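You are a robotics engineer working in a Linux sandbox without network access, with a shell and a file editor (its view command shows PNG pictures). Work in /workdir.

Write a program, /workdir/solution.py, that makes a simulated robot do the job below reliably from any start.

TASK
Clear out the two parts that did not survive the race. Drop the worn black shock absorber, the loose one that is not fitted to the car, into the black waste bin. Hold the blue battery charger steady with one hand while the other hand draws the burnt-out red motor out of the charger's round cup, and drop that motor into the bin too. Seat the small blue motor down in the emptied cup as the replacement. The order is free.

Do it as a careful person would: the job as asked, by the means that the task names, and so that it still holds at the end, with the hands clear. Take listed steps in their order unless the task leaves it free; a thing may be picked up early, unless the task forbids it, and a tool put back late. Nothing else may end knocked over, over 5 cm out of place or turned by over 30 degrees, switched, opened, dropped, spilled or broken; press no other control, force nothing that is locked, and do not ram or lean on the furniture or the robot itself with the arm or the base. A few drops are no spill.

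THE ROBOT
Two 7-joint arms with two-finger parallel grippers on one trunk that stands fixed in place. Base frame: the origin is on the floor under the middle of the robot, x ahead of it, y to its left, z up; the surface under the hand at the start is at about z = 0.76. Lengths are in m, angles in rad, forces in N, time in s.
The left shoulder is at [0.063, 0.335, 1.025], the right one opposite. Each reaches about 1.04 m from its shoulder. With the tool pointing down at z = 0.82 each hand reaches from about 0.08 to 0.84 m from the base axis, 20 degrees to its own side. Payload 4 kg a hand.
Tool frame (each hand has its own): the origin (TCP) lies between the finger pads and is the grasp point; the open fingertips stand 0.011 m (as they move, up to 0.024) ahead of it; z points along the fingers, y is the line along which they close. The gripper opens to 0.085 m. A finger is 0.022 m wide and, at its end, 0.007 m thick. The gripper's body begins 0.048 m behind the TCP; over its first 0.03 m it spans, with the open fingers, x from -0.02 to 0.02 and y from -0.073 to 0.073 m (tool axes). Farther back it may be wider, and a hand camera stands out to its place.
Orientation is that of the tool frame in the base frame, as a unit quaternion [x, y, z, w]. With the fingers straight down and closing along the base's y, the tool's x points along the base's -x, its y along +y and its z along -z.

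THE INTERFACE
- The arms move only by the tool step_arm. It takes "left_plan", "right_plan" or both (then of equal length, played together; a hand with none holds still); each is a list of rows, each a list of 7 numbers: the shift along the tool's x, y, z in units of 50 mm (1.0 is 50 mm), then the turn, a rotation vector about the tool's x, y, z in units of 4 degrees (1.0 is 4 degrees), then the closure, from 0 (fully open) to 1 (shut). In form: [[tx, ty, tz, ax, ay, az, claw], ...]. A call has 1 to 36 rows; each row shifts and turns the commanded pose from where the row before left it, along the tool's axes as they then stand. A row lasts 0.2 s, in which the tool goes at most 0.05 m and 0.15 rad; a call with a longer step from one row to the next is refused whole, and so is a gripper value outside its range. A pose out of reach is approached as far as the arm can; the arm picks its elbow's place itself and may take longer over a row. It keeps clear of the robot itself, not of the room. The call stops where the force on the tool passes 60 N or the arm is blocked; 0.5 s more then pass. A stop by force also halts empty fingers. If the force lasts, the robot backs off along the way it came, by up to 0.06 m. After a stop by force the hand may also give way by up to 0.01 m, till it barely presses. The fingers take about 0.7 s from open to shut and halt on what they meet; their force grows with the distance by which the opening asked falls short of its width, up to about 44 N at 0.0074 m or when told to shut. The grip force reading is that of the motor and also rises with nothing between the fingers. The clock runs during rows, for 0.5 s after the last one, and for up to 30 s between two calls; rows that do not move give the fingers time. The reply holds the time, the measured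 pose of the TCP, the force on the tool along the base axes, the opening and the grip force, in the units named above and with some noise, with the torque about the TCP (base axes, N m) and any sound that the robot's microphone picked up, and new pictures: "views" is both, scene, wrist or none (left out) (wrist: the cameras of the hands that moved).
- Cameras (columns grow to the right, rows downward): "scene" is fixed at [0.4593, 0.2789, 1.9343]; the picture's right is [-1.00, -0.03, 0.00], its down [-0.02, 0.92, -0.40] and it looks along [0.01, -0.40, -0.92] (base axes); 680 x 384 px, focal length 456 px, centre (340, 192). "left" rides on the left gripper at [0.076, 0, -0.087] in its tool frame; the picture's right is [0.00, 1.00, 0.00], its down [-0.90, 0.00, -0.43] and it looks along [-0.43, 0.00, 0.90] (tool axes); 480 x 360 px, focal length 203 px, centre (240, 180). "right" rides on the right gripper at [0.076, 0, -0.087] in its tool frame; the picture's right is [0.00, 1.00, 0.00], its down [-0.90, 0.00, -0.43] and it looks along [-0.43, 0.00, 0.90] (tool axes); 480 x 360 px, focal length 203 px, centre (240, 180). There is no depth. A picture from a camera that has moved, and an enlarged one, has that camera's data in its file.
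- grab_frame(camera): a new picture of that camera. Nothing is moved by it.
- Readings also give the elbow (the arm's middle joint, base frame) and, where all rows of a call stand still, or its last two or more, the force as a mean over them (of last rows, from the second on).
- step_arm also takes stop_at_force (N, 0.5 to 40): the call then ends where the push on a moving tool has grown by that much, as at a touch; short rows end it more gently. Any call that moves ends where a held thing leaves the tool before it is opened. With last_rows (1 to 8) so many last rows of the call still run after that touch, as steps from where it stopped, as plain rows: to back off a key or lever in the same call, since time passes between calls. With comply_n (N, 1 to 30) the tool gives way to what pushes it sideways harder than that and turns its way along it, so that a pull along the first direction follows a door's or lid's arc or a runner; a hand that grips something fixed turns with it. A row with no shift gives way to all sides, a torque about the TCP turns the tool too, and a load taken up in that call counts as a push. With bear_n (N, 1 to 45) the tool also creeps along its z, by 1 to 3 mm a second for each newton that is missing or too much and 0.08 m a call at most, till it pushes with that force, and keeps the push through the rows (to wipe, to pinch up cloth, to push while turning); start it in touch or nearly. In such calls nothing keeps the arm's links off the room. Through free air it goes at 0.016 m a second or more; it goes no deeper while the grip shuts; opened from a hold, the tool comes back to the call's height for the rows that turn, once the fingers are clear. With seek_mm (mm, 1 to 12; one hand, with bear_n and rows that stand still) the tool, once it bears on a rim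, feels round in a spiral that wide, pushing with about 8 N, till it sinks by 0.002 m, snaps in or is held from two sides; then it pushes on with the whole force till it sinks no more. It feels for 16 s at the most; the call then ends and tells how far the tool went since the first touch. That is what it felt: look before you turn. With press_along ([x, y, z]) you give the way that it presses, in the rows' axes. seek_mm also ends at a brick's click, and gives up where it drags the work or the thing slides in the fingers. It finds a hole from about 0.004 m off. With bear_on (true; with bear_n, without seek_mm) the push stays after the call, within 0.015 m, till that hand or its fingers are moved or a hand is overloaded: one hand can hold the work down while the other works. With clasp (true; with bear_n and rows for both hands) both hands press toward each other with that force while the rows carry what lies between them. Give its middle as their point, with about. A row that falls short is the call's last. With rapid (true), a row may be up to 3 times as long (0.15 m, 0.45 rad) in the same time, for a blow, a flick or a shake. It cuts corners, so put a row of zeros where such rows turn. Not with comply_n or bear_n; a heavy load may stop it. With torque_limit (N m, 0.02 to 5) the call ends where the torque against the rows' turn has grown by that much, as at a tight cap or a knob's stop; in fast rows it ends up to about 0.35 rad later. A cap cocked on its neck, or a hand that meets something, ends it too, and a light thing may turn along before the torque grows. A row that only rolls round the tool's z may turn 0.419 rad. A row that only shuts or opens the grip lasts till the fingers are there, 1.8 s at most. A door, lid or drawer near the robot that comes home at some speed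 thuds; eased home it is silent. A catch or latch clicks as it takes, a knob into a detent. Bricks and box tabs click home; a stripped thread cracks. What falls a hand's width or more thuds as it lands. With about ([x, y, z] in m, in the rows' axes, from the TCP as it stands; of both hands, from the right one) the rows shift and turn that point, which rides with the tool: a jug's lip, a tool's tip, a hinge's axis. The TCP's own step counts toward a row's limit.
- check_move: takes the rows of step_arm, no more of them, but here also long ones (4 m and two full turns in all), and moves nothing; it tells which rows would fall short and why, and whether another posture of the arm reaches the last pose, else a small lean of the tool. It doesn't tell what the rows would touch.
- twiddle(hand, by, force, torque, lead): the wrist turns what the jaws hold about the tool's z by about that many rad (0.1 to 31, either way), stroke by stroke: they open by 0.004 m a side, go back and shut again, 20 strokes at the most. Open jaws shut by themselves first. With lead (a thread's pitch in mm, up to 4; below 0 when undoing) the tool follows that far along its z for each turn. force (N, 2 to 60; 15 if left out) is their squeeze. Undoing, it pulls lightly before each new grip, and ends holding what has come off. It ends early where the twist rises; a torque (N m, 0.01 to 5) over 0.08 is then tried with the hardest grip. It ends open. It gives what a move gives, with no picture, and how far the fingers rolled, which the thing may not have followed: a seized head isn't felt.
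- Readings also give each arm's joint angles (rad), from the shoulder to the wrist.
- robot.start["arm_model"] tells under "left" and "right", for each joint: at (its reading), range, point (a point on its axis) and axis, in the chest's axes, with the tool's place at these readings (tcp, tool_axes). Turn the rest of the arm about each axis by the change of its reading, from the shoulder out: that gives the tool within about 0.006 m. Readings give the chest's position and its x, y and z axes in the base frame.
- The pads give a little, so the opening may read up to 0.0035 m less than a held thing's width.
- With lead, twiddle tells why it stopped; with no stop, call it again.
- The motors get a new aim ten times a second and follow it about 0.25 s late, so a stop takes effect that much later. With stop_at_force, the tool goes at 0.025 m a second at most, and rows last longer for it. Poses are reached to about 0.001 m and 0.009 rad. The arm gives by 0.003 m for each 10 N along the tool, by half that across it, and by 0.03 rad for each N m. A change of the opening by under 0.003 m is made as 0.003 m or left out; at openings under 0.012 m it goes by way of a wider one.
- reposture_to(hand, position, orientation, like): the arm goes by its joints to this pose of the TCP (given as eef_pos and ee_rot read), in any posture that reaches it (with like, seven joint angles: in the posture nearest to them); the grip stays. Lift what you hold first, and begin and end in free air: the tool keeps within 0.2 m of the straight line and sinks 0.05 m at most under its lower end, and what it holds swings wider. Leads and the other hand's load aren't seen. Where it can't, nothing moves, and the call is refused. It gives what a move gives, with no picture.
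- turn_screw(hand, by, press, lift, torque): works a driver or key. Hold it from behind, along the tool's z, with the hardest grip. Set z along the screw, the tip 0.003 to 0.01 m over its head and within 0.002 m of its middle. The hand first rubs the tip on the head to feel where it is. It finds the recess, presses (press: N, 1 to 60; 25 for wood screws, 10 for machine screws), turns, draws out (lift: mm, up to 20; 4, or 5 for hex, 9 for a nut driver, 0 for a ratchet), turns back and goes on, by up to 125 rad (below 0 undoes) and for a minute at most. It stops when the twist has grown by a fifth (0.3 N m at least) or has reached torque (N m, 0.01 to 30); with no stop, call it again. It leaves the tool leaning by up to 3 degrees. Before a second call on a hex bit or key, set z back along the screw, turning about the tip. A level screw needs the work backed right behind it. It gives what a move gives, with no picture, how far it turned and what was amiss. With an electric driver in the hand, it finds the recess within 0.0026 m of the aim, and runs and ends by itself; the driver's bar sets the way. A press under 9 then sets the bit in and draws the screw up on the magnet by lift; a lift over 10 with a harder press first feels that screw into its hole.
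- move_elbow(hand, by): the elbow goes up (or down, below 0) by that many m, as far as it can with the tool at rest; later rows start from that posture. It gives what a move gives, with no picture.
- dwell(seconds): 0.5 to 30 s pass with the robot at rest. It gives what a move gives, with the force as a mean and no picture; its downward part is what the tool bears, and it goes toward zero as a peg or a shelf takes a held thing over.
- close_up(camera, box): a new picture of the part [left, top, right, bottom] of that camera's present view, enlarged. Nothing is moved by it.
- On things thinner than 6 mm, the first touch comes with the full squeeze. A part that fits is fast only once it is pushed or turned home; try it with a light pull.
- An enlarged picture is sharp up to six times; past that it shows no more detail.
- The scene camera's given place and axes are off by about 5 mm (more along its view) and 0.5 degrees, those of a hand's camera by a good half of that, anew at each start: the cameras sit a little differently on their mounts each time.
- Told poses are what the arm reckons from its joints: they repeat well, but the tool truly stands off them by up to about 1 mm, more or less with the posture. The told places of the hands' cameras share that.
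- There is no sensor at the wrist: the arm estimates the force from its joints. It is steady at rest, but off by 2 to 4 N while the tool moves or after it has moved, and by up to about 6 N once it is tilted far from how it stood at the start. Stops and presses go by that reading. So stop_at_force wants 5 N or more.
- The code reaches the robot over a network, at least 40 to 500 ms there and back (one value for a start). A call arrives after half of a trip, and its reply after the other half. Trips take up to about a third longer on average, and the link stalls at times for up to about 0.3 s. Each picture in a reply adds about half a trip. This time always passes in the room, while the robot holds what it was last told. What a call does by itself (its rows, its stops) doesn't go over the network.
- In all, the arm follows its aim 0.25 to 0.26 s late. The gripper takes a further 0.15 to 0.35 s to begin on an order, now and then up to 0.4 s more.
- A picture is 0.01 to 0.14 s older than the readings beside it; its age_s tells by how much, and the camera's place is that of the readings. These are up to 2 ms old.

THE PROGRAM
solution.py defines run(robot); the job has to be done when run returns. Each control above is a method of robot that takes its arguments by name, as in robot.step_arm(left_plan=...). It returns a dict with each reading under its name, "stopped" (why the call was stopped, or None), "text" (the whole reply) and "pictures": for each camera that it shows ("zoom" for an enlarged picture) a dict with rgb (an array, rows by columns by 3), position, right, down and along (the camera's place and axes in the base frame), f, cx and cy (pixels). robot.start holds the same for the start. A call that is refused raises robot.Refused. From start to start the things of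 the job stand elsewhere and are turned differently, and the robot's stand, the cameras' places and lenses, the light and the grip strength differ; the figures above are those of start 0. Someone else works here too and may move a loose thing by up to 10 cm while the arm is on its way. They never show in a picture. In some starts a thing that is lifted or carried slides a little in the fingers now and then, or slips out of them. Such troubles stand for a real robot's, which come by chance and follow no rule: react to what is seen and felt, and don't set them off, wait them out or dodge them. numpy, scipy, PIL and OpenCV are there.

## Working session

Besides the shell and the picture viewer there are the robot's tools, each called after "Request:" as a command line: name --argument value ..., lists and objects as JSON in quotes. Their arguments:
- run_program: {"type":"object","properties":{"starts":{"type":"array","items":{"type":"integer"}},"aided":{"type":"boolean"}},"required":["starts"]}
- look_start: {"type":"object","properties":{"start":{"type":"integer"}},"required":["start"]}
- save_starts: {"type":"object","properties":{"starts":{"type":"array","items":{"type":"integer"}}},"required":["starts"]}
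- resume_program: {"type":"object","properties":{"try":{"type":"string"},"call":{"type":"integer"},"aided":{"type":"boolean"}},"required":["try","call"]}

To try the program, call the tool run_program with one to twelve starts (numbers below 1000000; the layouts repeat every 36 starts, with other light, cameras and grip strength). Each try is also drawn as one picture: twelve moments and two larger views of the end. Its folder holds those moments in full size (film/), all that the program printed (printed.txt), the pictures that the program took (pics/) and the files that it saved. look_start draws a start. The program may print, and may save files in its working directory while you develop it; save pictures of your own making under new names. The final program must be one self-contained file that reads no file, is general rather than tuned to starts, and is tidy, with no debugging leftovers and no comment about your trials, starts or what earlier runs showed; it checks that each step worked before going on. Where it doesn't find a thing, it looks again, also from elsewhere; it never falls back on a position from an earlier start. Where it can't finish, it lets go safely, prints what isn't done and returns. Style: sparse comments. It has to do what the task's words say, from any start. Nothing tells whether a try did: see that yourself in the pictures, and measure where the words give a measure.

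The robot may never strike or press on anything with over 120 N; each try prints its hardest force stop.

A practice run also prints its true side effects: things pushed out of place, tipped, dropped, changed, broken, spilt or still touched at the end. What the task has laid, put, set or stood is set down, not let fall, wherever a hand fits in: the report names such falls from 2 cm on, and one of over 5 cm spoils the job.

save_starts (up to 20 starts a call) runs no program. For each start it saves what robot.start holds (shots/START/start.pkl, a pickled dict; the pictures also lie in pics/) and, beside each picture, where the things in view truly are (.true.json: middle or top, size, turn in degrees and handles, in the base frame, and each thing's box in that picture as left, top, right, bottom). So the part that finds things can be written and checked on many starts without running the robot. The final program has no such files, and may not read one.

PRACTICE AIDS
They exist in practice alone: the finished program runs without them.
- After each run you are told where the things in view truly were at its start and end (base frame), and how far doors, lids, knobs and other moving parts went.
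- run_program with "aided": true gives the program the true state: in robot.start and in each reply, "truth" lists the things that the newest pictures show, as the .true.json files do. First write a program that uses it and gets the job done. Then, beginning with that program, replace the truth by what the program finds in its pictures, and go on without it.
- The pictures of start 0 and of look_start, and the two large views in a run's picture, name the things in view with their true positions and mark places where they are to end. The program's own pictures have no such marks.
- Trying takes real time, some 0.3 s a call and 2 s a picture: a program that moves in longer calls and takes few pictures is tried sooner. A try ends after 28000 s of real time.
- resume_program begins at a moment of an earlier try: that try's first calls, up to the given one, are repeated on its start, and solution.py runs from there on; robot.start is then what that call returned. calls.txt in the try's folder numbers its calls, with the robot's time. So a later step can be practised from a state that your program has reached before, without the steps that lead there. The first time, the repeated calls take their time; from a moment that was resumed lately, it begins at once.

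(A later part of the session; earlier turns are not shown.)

View /workdir/v/binall_a.png

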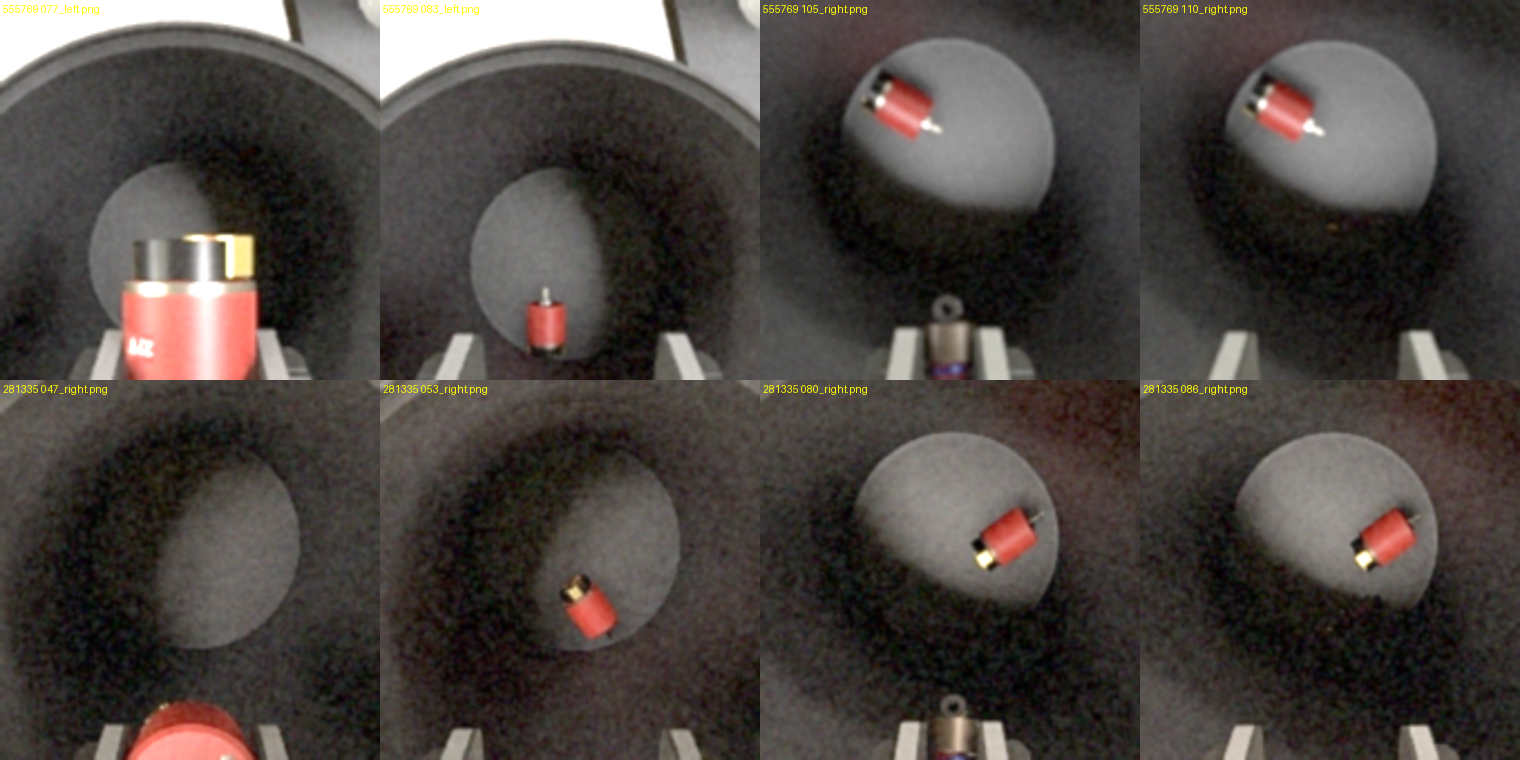

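View /workdir/v/binall_b.png

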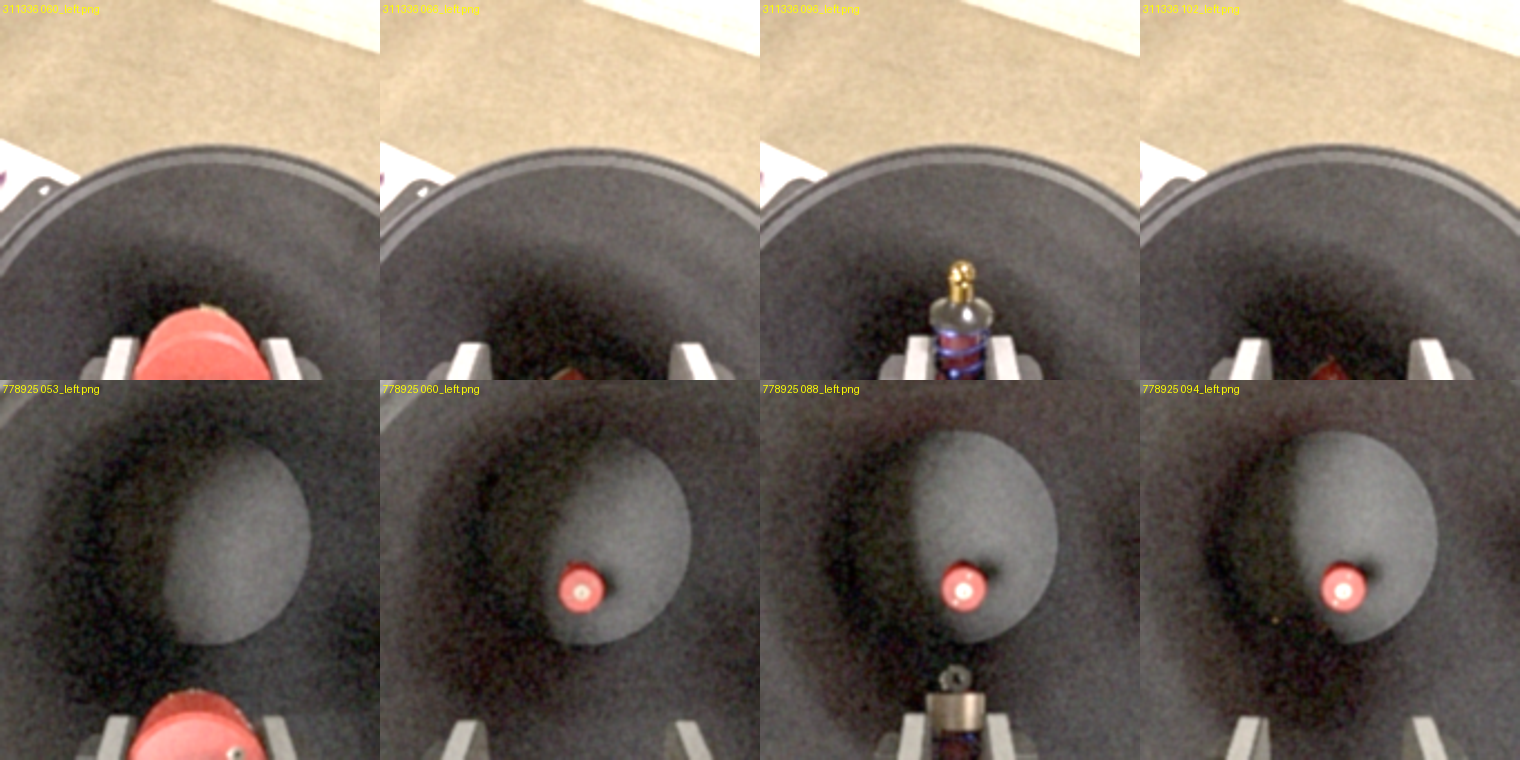

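```bash
cd /workdir/runs; python - <<'E'
import numpy as np, cv2
from PIL import Image, ImageDraw
t=[]
for f in ['066_left','096_left','102_left']:
    a=np.asarray(Image.open(f'083_start311336/pics/{f}.png').convert('RGB')).astype(np.float32)[170:310,170:310]
    a=cv2.GaussianBlur(a,(0,0),0.7); a=np.clip((a/110)**0.6*255,0,255).astype(np.uint8)
    im=Image.fromarray(a).resize((480,480),Image.BICUBIC); ImageDraw.Draw(im).text((3,3),f,fill=(255,255,0)); t.append(im)
s=Image.new('RGB',(1440,480))
for i,im in enumerate(t): s.paste(im,(480*i,0))
s.save('/workdir/v/b311336.png')
E
ls -t /workdir/dev | head -20; for d in 083_start311336 083_start778925 084_start555769 084_start281335; do echo == $d; grep -n -i "grab_frame" $d/calls.txt | cut -c1-140 | tail -12; done
```

```text
binall.py
clean.py
fresh.py
final_081.py
q41.py
q40.py
p1_model.py
p3b_sight.py
plate.py
final_079.py
p4_job.py
binviews.py
final_076.py
q38.py
q35.py
q37.py
q35b.py
q36.py
final_074.py
binshift.py
== 083_start311336
59:59 120.2 s grab_frame
66:66 143.6 s grab_frame
69:69 151.3 s grab_frame
71:71 153.5 s grab_frame
75:75 159.6 s grab_frame
77:77 166.9 s grab_frame
82:82 173.8 s grab_frame
88:88 185.9 s grab_frame
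91:91 188.8 s grab_frame
93:93 191.1 s grab_frame
98:98 203.2 s grab_frame
105:105 211.0 s grab_frame
== 083_start778925
56:56 108.5 s grab_frame
61:61 116.0 s grab_frame
63:63 118.4 s grab_frame
67:67 125.1 s grab_frame
69:69 134.0 s grab_frame
74:74 141.8 s grab_frame
82:82 162.3 s grab_frame
85:85 168.9 s grab_frame
87:87 171.5 s grab_frame
92:92 183.2 s grab_frame
94:94 184.1 s grab_frame
99:99 191.9 s grab_frame
== 084_start555769
67:67 116.3 s grab_frame
73:73 131.7 s grab_frame
76:76 135.2 s grab_frame
78:78 137.5 s grab_frame
82:82 143.5 s grab_frame
85:85 155.4 s grab_frame
90:90 162.5 s grab_frame
95:95 174.4 s grab_frame
98:98 179.5 s grab_frame
100:100 181.7 s grab_frame
105:105 192.7 s grab_frame
113:113 202.0 s grab_frame
== 084_start281335
47:47 82.6 s grab_frame
52:52 91.2 s grab_frame
55:55 94.3 s grab_frame
57:57 96.4 s grab_frame
61:61 102.3 s grab_frame
63:63 110.4 s grab_frame
68:68 117.2 s grab_frame
74:74 131.4 s grab_frame
77:77 136.6 s grab_frame
79:79 138.8 s grab_frame
84:84 149.7 s grab_frame
91:91 157.3 s grab_frame
```

View /workdir/v/b311336.png

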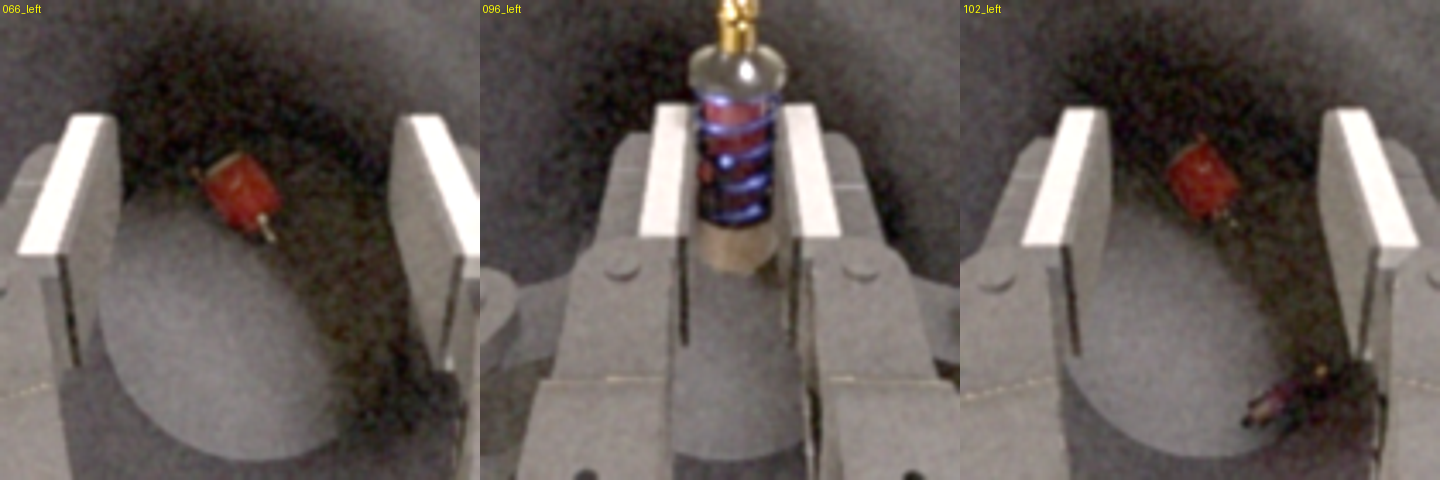

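```bash
cd /workdir; cmp solution.py dev/final_081.py && cat > solution.py <<'E'
def run(robot):
    for camera in ("left", "right"):
        reply = robot.grab_frame(camera=camera)
        truth = reply.get("truth")
        things = truth if isinstance(truth, list) else list(truth.items()) if truth else []
        for thing in things:
            text = str(thing)
            if any(word in text.lower() for word in ("shock", "bin", "motor")):
                print(camera, text[:260])
E
cat solution.py | head -3
```

```text
def run(robot):
    for camera in ("left", "right"):
        reply = robot.grab_frame(camera=camera)
```

Request:
resume_program --try "084_start555769" --call 95 --aided true

```text
start 555769: the program ran to its end; ended at 175 s after 2 calls; force stops 0; side effects: none; picture: runs/085_start555769/film.png
truly, at the start (base frame, m): shock absorber middle [0.834, -0.078, 0.781], turned -90.0 degrees; waste bin middle [0.324, -0.133, 0.895], turned 13.0 degrees; battery charger middle [0.605, 0.164, 0.79], turned 3.0 degrees; electric motor middle [0.661, 0.145, 0.829], turned 3.0 degrees; electric motor middle [0.796, 0.13, 0.8], turned 3.0 degrees; charger motor cup top [0.661, 0.145, 0.802], turned 3.0 degrees
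truly, at the end (base frame, m): shock absorber middle [0.28, -0.168, 0.772], turned 116.0 degrees; waste bin middle [0.325, -0.128, 0.895], turned 14.0 degrees; battery charger middle [0.605, 0.164, 0.79], turned 3.0 degrees; electric motor middle [0.36, -0.079, 0.782], turned -15.0 degrees; electric motor middle [0.796, 0.13, 0.8], turned 3.0 degrees; charger motor cup top [0.661, 0.145, 0.802], turned 3.0 degrees; battery charger cord middle [0.692, 0.221, 0.81]; charger plug middle [0.72, 0.257, 0.781], turned -88.0 degrees; plastic pit board middle [0.89, 0.077, 0.767], turned -90.0 degrees; charger start key middle [0.613, 0.109, 0.802], slid to -0.0 (shut 0.0, open 0.002); digital caliper middle [0.884, 0.013, 0.805], turned -90.0 degrees; small sealed box middle [0.919, 0.011, 0.786], turned -90.0 degrees; wheel hex spacer middle [0.868, -0.021, 0.776], turned -90.0 degrees; hex driver middle [0.987, 0.089, 0.849], turned -95.0 degrees; upper bearings drawer middle [0.93, 0.319, 0.862], slid to 0.0 (shut 0.0, open 0.125); hex driver middle [0.985, 0.069, 0.849], turned -95.0 degrees
truly, parts that move: charger start key slides from 0 (shut) to 2 (open) mm: -0 at the start, -0 to -0 on the way, -0 at the end; charger mode dial turns from 0 (shut) to 120 (open) degrees: 0 at the start, 0 to 0 on the way, 0 at the end; lower washers drawer slides from 0 (shut) to 125 (open) mm: 0 at the start, 0 to 0 on the way, 0 at the end; upper bearings drawer slides from 0 (shut) to 125 (open) mm: 0 at the start, 0 to 0 on the way, 0 at the end; upper washers drawer slides from 0 (shut) to 125 (open) mm: 0 at the start, 0 to 0 on the way, 0 at the end; front right car wheel turns from 0 (shut) to 360 (open) degrees: -0 at the start, -0 to -0 on the way, -0 at the end; front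 suspension arm turns from 0 (shut) to 6 (open) degrees: -0 at the start, -0 to -0 on the way, -0 at the end; front suspension arm turns from 0 (shut) to 6 (open) degrees: -0 at the start, -0 to -0 on the way, -0 at the end
left {'name': 'shock absorber', 'centre': [0.28, -0.168, 0.772], 'size': [0.061, 0.022, 0.016], 'yaw': 116.0, 'tilt': 72, 'foot_top_z': [0.755, 0.789]}
left {'name': 'waste bin', 'centre': [0.325, -0.128, 0.895], 'size': [0.24, 0.24, 0.27], 'yaw': 14.0, 'tilt': 0, 'foot_top_z': [0.76, 1.03]}
left {'name': 'electric motor', 'centre': [0.36, -0.079, 0.782], 'size': [0.036, 0.036, 0.054], 'yaw': -15.0, 'tilt': 90, 'foot_top_z': [0.76, 0.804]}
left {'name': 'electric motor', 'centre': [0.796, 0.13, 0.8], 'size': [0.036, 0.036, 0.054], 'yaw': 3.0, 'tilt': 0, 'foot_top_z': [0.773, 0.827]}
right {'name': 'shock absorber', 'centre': [0.28, -0.168, 0.772], 'size': [0.061, 0.022, 0.016], 'yaw': 116.0, 'tilt': 72, 'foot_top_z': [0.755, 0.789]}
right {'name': 'waste bin', 'centre': [0.325, -0.128, 0.895], 'size': [0.24, 0.24, 0.27], 'yaw': 14.0, 'tilt': 0, 'foot_top_z': [0.76, 1.03]}
right {'name': 'electric motor', 'centre': [0.36, -0.079, 0.782], 'size': [0.036, 0.036, 0.054], 'yaw': -15.0, 'tilt': 90, 'foot_top_z': [0.76, 0.804]}
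right {'name': 'electric motor', 'centre': [0.796, 0.13, 0.8], 'size': [0.036, 0.036, 0.054], 'yaw': 3.0, 'tilt': 0, 'foot_top_z': [0.773, 0.827]}
```

Request:
resume_program --try "084_start281335" --call 74 --aided true

```text
start 281335: the program ran to its end; ended at 132 s after 2 calls; force stops 0; side effects: none; picture: runs/086_start281335/film.png
truly, at the start (base frame, m): shock absorber middle [0.834, -0.078, 0.781], turned -90.0 degrees; waste bin middle [0.324, -0.195, 0.895], turned 140.0 degrees; battery charger middle [0.519, 0.089, 0.79], turned -16.0 degrees; electric motor middle [0.566, 0.053, 0.829], turned -16.0 degrees; electric motor middle [0.792, 0.198, 0.8], turned 63.0 degrees; charger motor cup top [0.566, 0.053, 0.802], turned -16.0 degrees; charger mode dial middle [0.461, 0.049, 0.81], turned to 0.0 degrees (shut 0.0, open 120.0)
truly, at the end (base frame, m): shock absorber middle [0.274, -0.231, 0.772], turned 142.0 degrees; waste bin middle [0.326, -0.197, 0.895], turned 140.0 degrees; battery charger middle [0.519, 0.089, 0.79], turned -16.0 degrees; electric motor middle [0.349, -0.237, 0.782], turned -129.0 degrees; electric motor middle [0.792, 0.198, 0.8], turned 63.0 degrees; charger motor cup top [0.566, 0.053, 0.802], turned -16.0 degrees; battery charger cord middle [0.694, 0.096, 0.789]; charger plug middle [0.828, 0.037, 0.796], turned -93.0 degrees; plastic pit board middle [0.89, 0.077, 0.767], turned -90.0 degrees; upper bearings drawer middle [0.93, 0.319, 0.862], slid to 0.0 (shut 0.0, open 0.125); digital caliper middle [0.882, 0.013, 0.797], turned -90.0 degrees; lower bearings drawer middle [0.93, 0.319, 0.789], slid to 0.0 (shut 0.0, open 0.125); battery pack middle [0.668, 0.37, 0.771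], turned -82.0 degrees; hex driver middle [0.987, 0.089, 0.849], turned -95.0 degrees; small sealed box middle [0.919, 0.011, 0.786], turned -90.0 degrees; hex driver middle [0.985, 0.069, 0.849], turned -95.0 degrees
truly, parts that move: charger mode dial turns from 0 (shut) to 120 (open) degrees: 0 at the start, 0 to 0 on the way, 0 at the end; charger start key slides from 0 (shut) to 2 (open) mm: -0 at the start, -0 to -0 on the way, -0 at the end; front right car wheel turns from 0 (shut) to 360 (open) degrees: -0 at the start, -0 to -0 on the way, -0 at the end; right steering hub turns from -18 (shut) to 18 (open) degrees: -0 at the start, -0 to -0 on the way, -0 at the end; front suspension arm turns from 0 (shut) to 6 (open) degrees: -0 at the start, -0 to -0 on the way, -0 at the end; front suspension arm turns from 0 (shut) to 6 (open) degrees: -0 at the start, -0 to -0 on the way, -0 at the end; front suspension arm turns from 0 (shut) to 6 (open) degrees: -0 at the start, -0 to -0 on the way, -0 at the end; front left car wheel turns from 0 (shut) to 360 (open) degrees: -0 at the start, -0 to -0 on the way, -0 at the end
left {'name': 'shock absorber', 'centre': [0.274, -0.231, 0.772], 'size': [0.061, 0.022, 0.016], 'yaw': 142.0, 'tilt': 72, 'foot_top_z': [0.755, 0.789]}
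left {'name': 'waste bin', 'centre': [0.326, -0.197, 0.895], 'size': [0.24, 0.24, 0.27], 'yaw': 140.0, 'tilt': 0, 'foot_top_z': [0.76, 1.03]}
left {'name': 'electric motor', 'centre': [0.349, -0.237, 0.782], 'size': [0.036, 0.036, 0.054], 'yaw': -129.0, 'tilt': 90, 'foot_top_z': [0.764, 0.8]}
left {'name': 'electric motor', 'centre': [0.792, 0.198, 0.8], 'size': [0.036, 0.036, 0.054], 'yaw': 63.0, 'tilt': 0, 'foot_top_z': [0.773, 0.827]}
left {'name': 'charger motor cup', 'top': [0.566, 0.053, 0.802], 'size': [0.04, 0.04], 'yaw': -16.0}
right {'name': 'shock absorber', 'centre': [0.274, -0.231, 0.772], 'size': [0.061, 0.022, 0.016], 'yaw': 142.0, 'tilt': 72, 'foot_top_z': [0.755, 0.789]}
right {'name': 'waste bin', 'centre': [0.326, -0.197, 0.895], 'size': [0.24, 0.24, 0.27], 'yaw': 140.0, 'tilt': 0, 'foot_top_z': [0.76, 1.03]}
right {'name': 'electric motor', 'centre': [0.349, -0.237, 0.782], 'size': [0.036, 0.036, 0.054], 'yaw': -129.0, 'tilt': 90, 'foot_top_z': [0.764, 0.8]}
right {'name': 'electric motor', 'centre': [0.792, 0.198, 0.8], 'size': [0.036, 0.036, 0.054], 'yaw': 63.0, 'tilt': 0, 'foot_top_z': [0.773, 0.827]}
right {'name': 'charger motor cup', 'top': [0.566, 0.053, 0.802], 'size': [0.04, 0.04], 'yaw': -16.0}
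```

Request:
resume_program --try "083_start778925" --call 82 --aided true

```text
start 778925: the program ran to its end; ended at 163 s after 2 calls; force stops 0; side effects: none; picture: runs/087_start778925/film.png
truly, at the start (base frame, m): shock absorber middle [0.834, 0.322, 0.781], turned -90.0 degrees; waste bin middle [0.292, 0.123, 0.895], turned 23.0 degrees; battery charger middle [0.625, 0.47, 0.79], turned 159.0 degrees; electric motor middle [0.581, 0.51, 0.829], turned 159.0 degrees; electric motor middle [0.987, 0.623, 0.8], turned -31.0 degrees; charger motor cup top [0.581, 0.51, 0.802], turned 159.0 degrees
truly, at the end (base frame, m): shock absorber middle [0.231, 0.073, 0.772], turned 146.0 degrees; waste bin middle [0.292, 0.123, 0.895], turned 23.0 degrees; battery charger middle [0.625, 0.469, 0.79], turned 159.0 degrees; electric motor middle [0.288, 0.096, 0.791], turned 125.0 degrees; electric motor middle [0.987, 0.623, 0.8], turned -31.0 degrees; motor shaft middle [0.987, 0.623, 0.807], turned to -0.0 degrees (shut 0.0, open 360.0); hex driver middle [0.987, 0.489, 0.849], turned -95.0 degrees; hex driver middle [0.985, 0.469, 0.849], turned -95.0 degrees; upper bearings drawer middle [0.93, 0.719, 0.862], slid to 0.0 (shut 0.0, open 0.125); plastic pit board middle [0.89, 0.477, 0.767], turned -90.0 degrees; lower bearings drawer middle [0.93, 0.719, 0.789], slid to 0.0 (shut 0.0, open 0.125); hex driver middle [0.984, 0.448, 0.849], turned -95.0 degrees; lower washers drawer middle [0.93, 0.719, 0.935], slid to 0.0 (shut 0.0, open 0.125); hex driver middle [0.982, 0.428, 0.849], turned -95.0 degrees; tool stand middle [0.981, 0.43, 0.861], turned -90.0 degrees; digital caliper middle [0.884, 0.413, 0.805], turned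 -90.0 degrees
truly, parts that move: charger mode dial turns from 0 (shut) to 120 (open) degrees: 0 at the start, 0 to 0 on the way, 0 at the end; front right car wheel turns from 0 (shut) to 360 (open) degrees: -0 at the start, -0 to -0 on the way, -0 at the end; front suspension arm turns from 0 (shut) to 6 (open) degrees: -0 at the start, -0 to -0 on the way, -0 at the end; upper washers drawer slides from 0 (shut) to 125 (open) mm: 0 at the start, 0 to 0 on the way, 0 at the end; front suspension arm turns from 0 (shut) to 6 (open) degrees: -0 at the start, -0 to -0 on the way, -0 at the end; front suspension arm turns from 0 (shut) to 6 (open) degrees: -0 at the start, -0 to -0 on the way, -0 at the end; spray bottle trigger turns from 0 (shut) to 20 (open) degrees: -0 at the start, -0 to -0 on the way, -0 at the end; soldering heat dial turns from 0 (shut) to 270 (open) degrees: 0 at the start, 0 to 0 on the way, 0 at the end
left {'name': 'shock absorber', 'centre': [0.231, 0.073, 0.772], 'size': [0.061, 0.022, 0.016], 'yaw': 146.0, 'tilt': 0, 'foot_top_z': [0.764, 0.78]}
left {'name': 'waste bin', 'centre': [0.292, 0.123, 0.895], 'size': [0.24, 0.24, 0.27], 'yaw': 23.0, 'tilt': 0, 'foot_top_z': [0.76, 1.03]}
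left {'name': 'electric motor', 'centre': [0.288, 0.096, 0.791], 'size': [0.036, 0.036, 0.054], 'yaw': 125.0, 'tilt': 0, 'foot_top_z': [0.764, 0.818]}
left {'name': 'electric motor', 'centre': [0.987, 0.623, 0.8], 'size': [0.036, 0.036, 0.054], 'yaw': -31.0, 'tilt': 0, 'foot_top_z': [0.773, 0.827]}
left {'name': 'charger motor cup', 'top': [0.582, 0.509, 0.802], 'size': [0.04, 0.04], 'yaw': 159.0}
left {'name': 'motor shaft', 'centre': [0.987, 0.623, 0.807], 'moves': 'turns', 'axis': [0.0, 0.0, 1.0], 'pivot': [0.987, 0.623, 0.803], 'now': -0.0, 'shut_open': [0.0, 360.0]}
right {'name': 'shock absorber', 'centre': [0.231, 0.073, 0.772], 'size': [0.061, 0.022, 0.016], 'yaw': 146.0, 'tilt': 0, 'foot_top_z': [0.764, 0.78]}
right {'name': 'waste bin', 'centre': [0.292, 0.123, 0.895], 'size': [0.24, 0.24, 0.27], 'yaw': 23.0, 'tilt': 0, 'foot_top_z': [0.76, 1.03]}
right {'name': 'electric motor', 'centre': [0.288, 0.096, 0.791], 'size': [0.036, 0.036, 0.054], 'yaw': 125.0, 'tilt': 0, 'foot_top_z': [0.764, 0.818]}
right {'name': 'electric motor', 'centre': [0.987, 0.623, 0.8], 'size': [0.036, 0.036, 0.054], 'yaw': -31.0, 'tilt': 0, 'foot_top_z': [0.773, 0.827]}
right {'name': 'motor shaft', 'centre': [0.987, 0.623, 0.807], 'moves': 'turns', 'axis': [0.0, 0.0, 1.0], 'pivot': [0.987, 0.623, 0.803], 'now': -0.0, 'shut_open': [0.0, 360.0]}
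```

```bash
cd /workdir; cp dev/final_081.py solution.py; cmp solution.py dev/clean.py && echo "== clean"; for d in runs/08[134]_*; do cmp -s $d/solution.py solution.py || echo "differs: $d"; done; python -c "import ast;ast.parse(open('solution.py').read());print('parses')"; grep -n -E "open\(|truth|pickle|imwrite|\.save\(|start[0-9]" solution.py; sed -n 1455,1490p solution.py; cd runs; ls -d 08[134]_* | wc -l; for d in 08[134]_*; do n=$(grep -c dwell $d/calls.txt); [ $n -gt 0 ] && echo "$d $n"; done; grep -L '^Done' 08[134]_*/printed.txt; cat ../dev/binshift.py | head -30
```

```text
== clean
parses
        return min(max(self.pilot.width(self.hand) + 0.016, 0.04), OPEN)

    def set_grasp(self, grasp):
        """Notes the held thing's pose in the tool frame."""
        along, radius = ((-0.024, 0, 0.024), 0.01) if self.held == "shock" else ((0.012, 0.035), 0.021)
        self.grasp = grasp
        self.pilot.load[self.hand] = np.array([[*(grasp[0] + grasp[1][:, 2] * s), radius, 0.002] for s in along])

    def let_go(self):
        self.pilot.load[self.hand] = np.empty((0, 5))
        self.hand = self.held = None

    def check_hold(self, stopped=None):
        pilot, hand, name = self.pilot, self.hand, self.held
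        if stopped:
            pilot.stay(hand, 4)
        if pilot.width(hand) < 0.0015:
            self.let_go()
            self.sight.lost[name] = pilot.pose(hand)[0]
            pilot.call("dwell", seconds=2)
            raise Upset(f"the {NAMES[name]} slipped out of the fingers")
        if stopped:
            raise Trouble(f"the {hand} arm was stopped: {stopped}")

    def fall_risk(self, points):
        """Cost per metre of carrying the thing here: a fall is worse from high up, on other things or near an edge."""
        sight = self.sight
        spots = np.concatenate([points[..., :2], 0 * points[..., :1] + 0.79], -1)
        tall = [solid for solid in sight.solids(("bin",)) + sight.cord if solid[7] > 0.78]
        crowded = ramp(distance_to(tall, spots), 0.09, 0.02)
        crowded = np.maximum(crowded, ~within(TABLE, local(sight.known["bench"], points), -0.1))
        crowded = crowded + 3 * ramp(distance_to([post(lump, 0.0, 0.8) for lump in sight.lumps], spots), 0.12, 0.05)
        risk = 0.5 + (points[..., 2] - TABLE_Z) * (6 + 30 * crowded)
        if self.held == "blue":
            return risk + 50 * (sight.in_bin(points, -0.03) & (points[..., 2] > BIN_TOP))
        return np.where(sight.in_bin(points, 0.025), 0.5, risk)
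36
081_start202374 1
083_start149111 1
083_start370427 2
083_start931763 2
083_start965432 1
084_start129076 1
084_start503809 3
084_start555769 1
084_start677134 1
084_start781327 2
084_start900856 1
"""Bin shift at each drop of the red motor, from the hand's pictures before and after."""
import sys, glob, json, numpy as np, cv2
sys.path.insert(0,'/workdir/dev')
import final_072 as S
def view(j):
    p=json.load(open(j)); p['rgb']=cv2.imread(j.replace('.json','.png'))[...,::-1]
    return S.View(p,np.array([200.,200,200]),np.array([[0,0,-5.0]]),np.array([0.01]))
out=[]
for d in sys.argv[1:]:
    hs=[f for f in sorted(glob.glob(d+'/pics/*.json')) if 'zoom' not in f and 'scene' not in f and 'true' not in f][4:]
    for a,b in zip(hs,hs[1:]):
        ja,jb=json.load(open(a)),json.load(open(b))
        if np.linalg.norm(np.subtract(ja['position'],jb['position']))>0.008 or ja['position'][2]<1.05: continue
        A=cv2.imread(a.replace('.json','.png'))
        hsv=cv2.cvtColor(A,cv2.COLOR_BGR2HSV)[130:270,200:280]
        red=(((hsv[...,0]<8)|(hsv[...,0]>172))&(hsv[...,1]>120)&(hsv[...,2]>40)).mean()
        if red<0.05: continue
        al,dn=np.array(ja['along']),np.array(ja['down'])
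        z=0.9*al-0.43*dn; x=-0.43*al-0.9*dn
        tcp=np.array(ja['position'])-0.076*x+0.087*z
        r0,r1=view(a).rim_near(tcp),view(b).rim_near(tcp)
        sh=np.nan if r0 is None or r1 is None else 1000*np.linalg.norm(r1-r0)
        out.append((d,int(d.split('start')[-1])%36,np.degrees(np.arccos(np.clip(-z[2],-1,1))),x[2],sh,None if r0 is None else (1000*(tcp-r0)[:2]).round()))
for o in out:
    if o[2]>25 or not o[4]<6: print('%s L%d tilt %.0f xz %.2f shift %.0f off %s'%o)
s=np.array([o[4] for o in out]); print(len(s),np.isnan(s).sum(),np.nanpercentile(s,[50,75,90,95,100]))
```

View /workdir/runs/084_start503809/film.png

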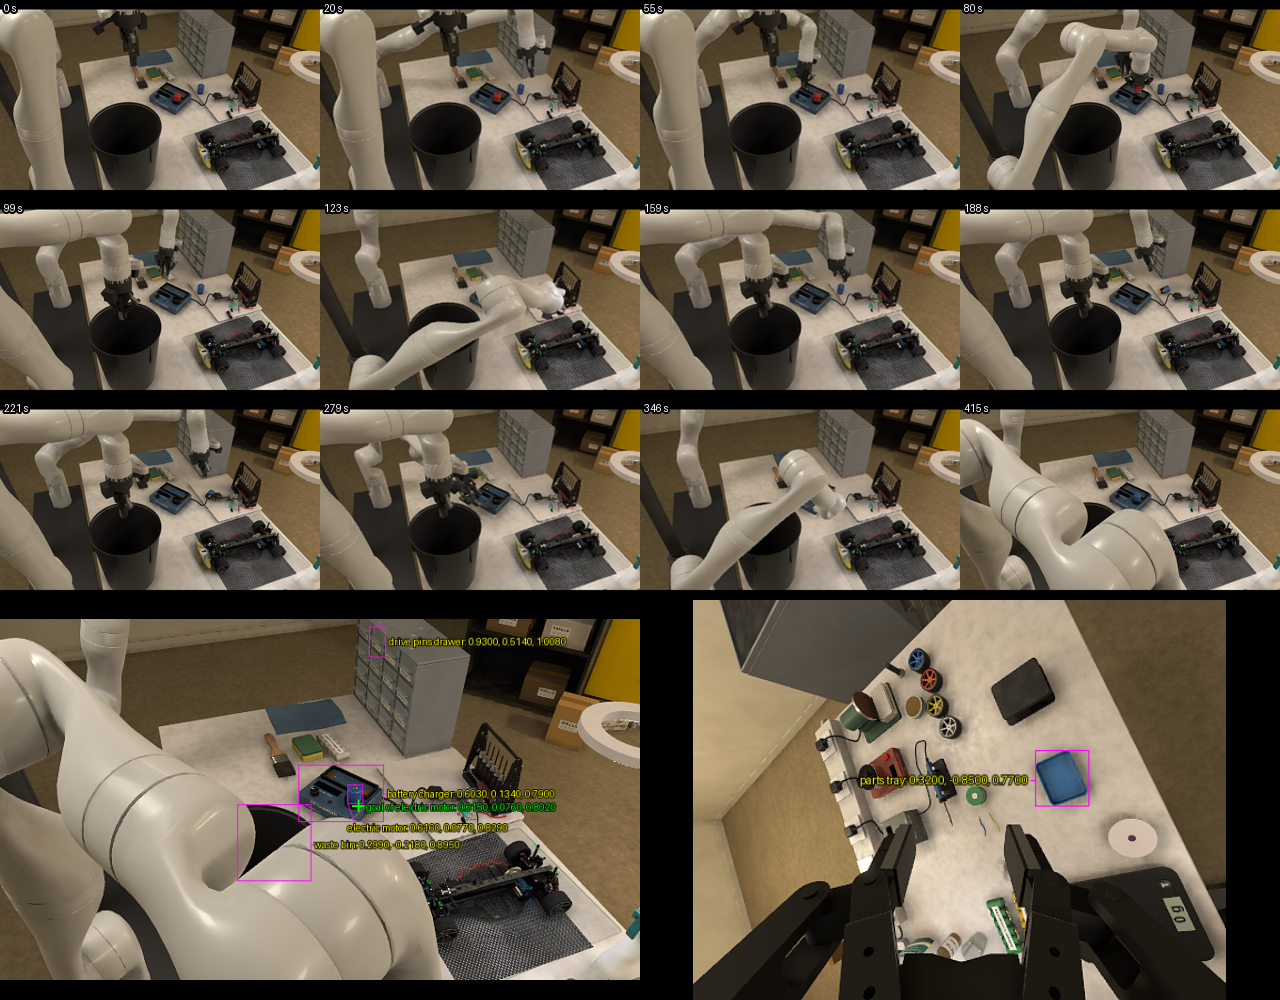

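View /workdir/runs/084_start900856/film.png

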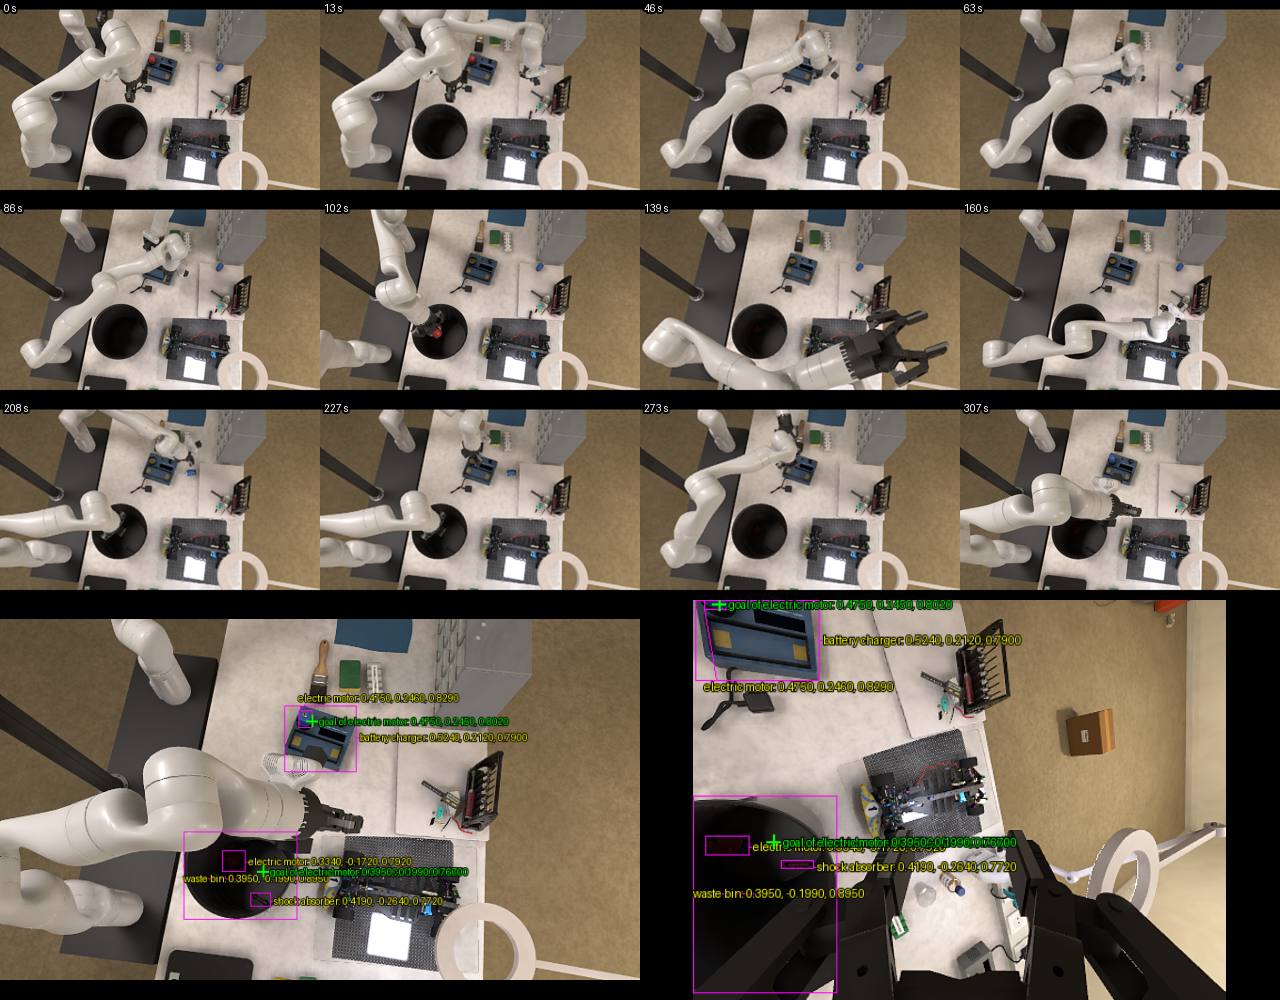

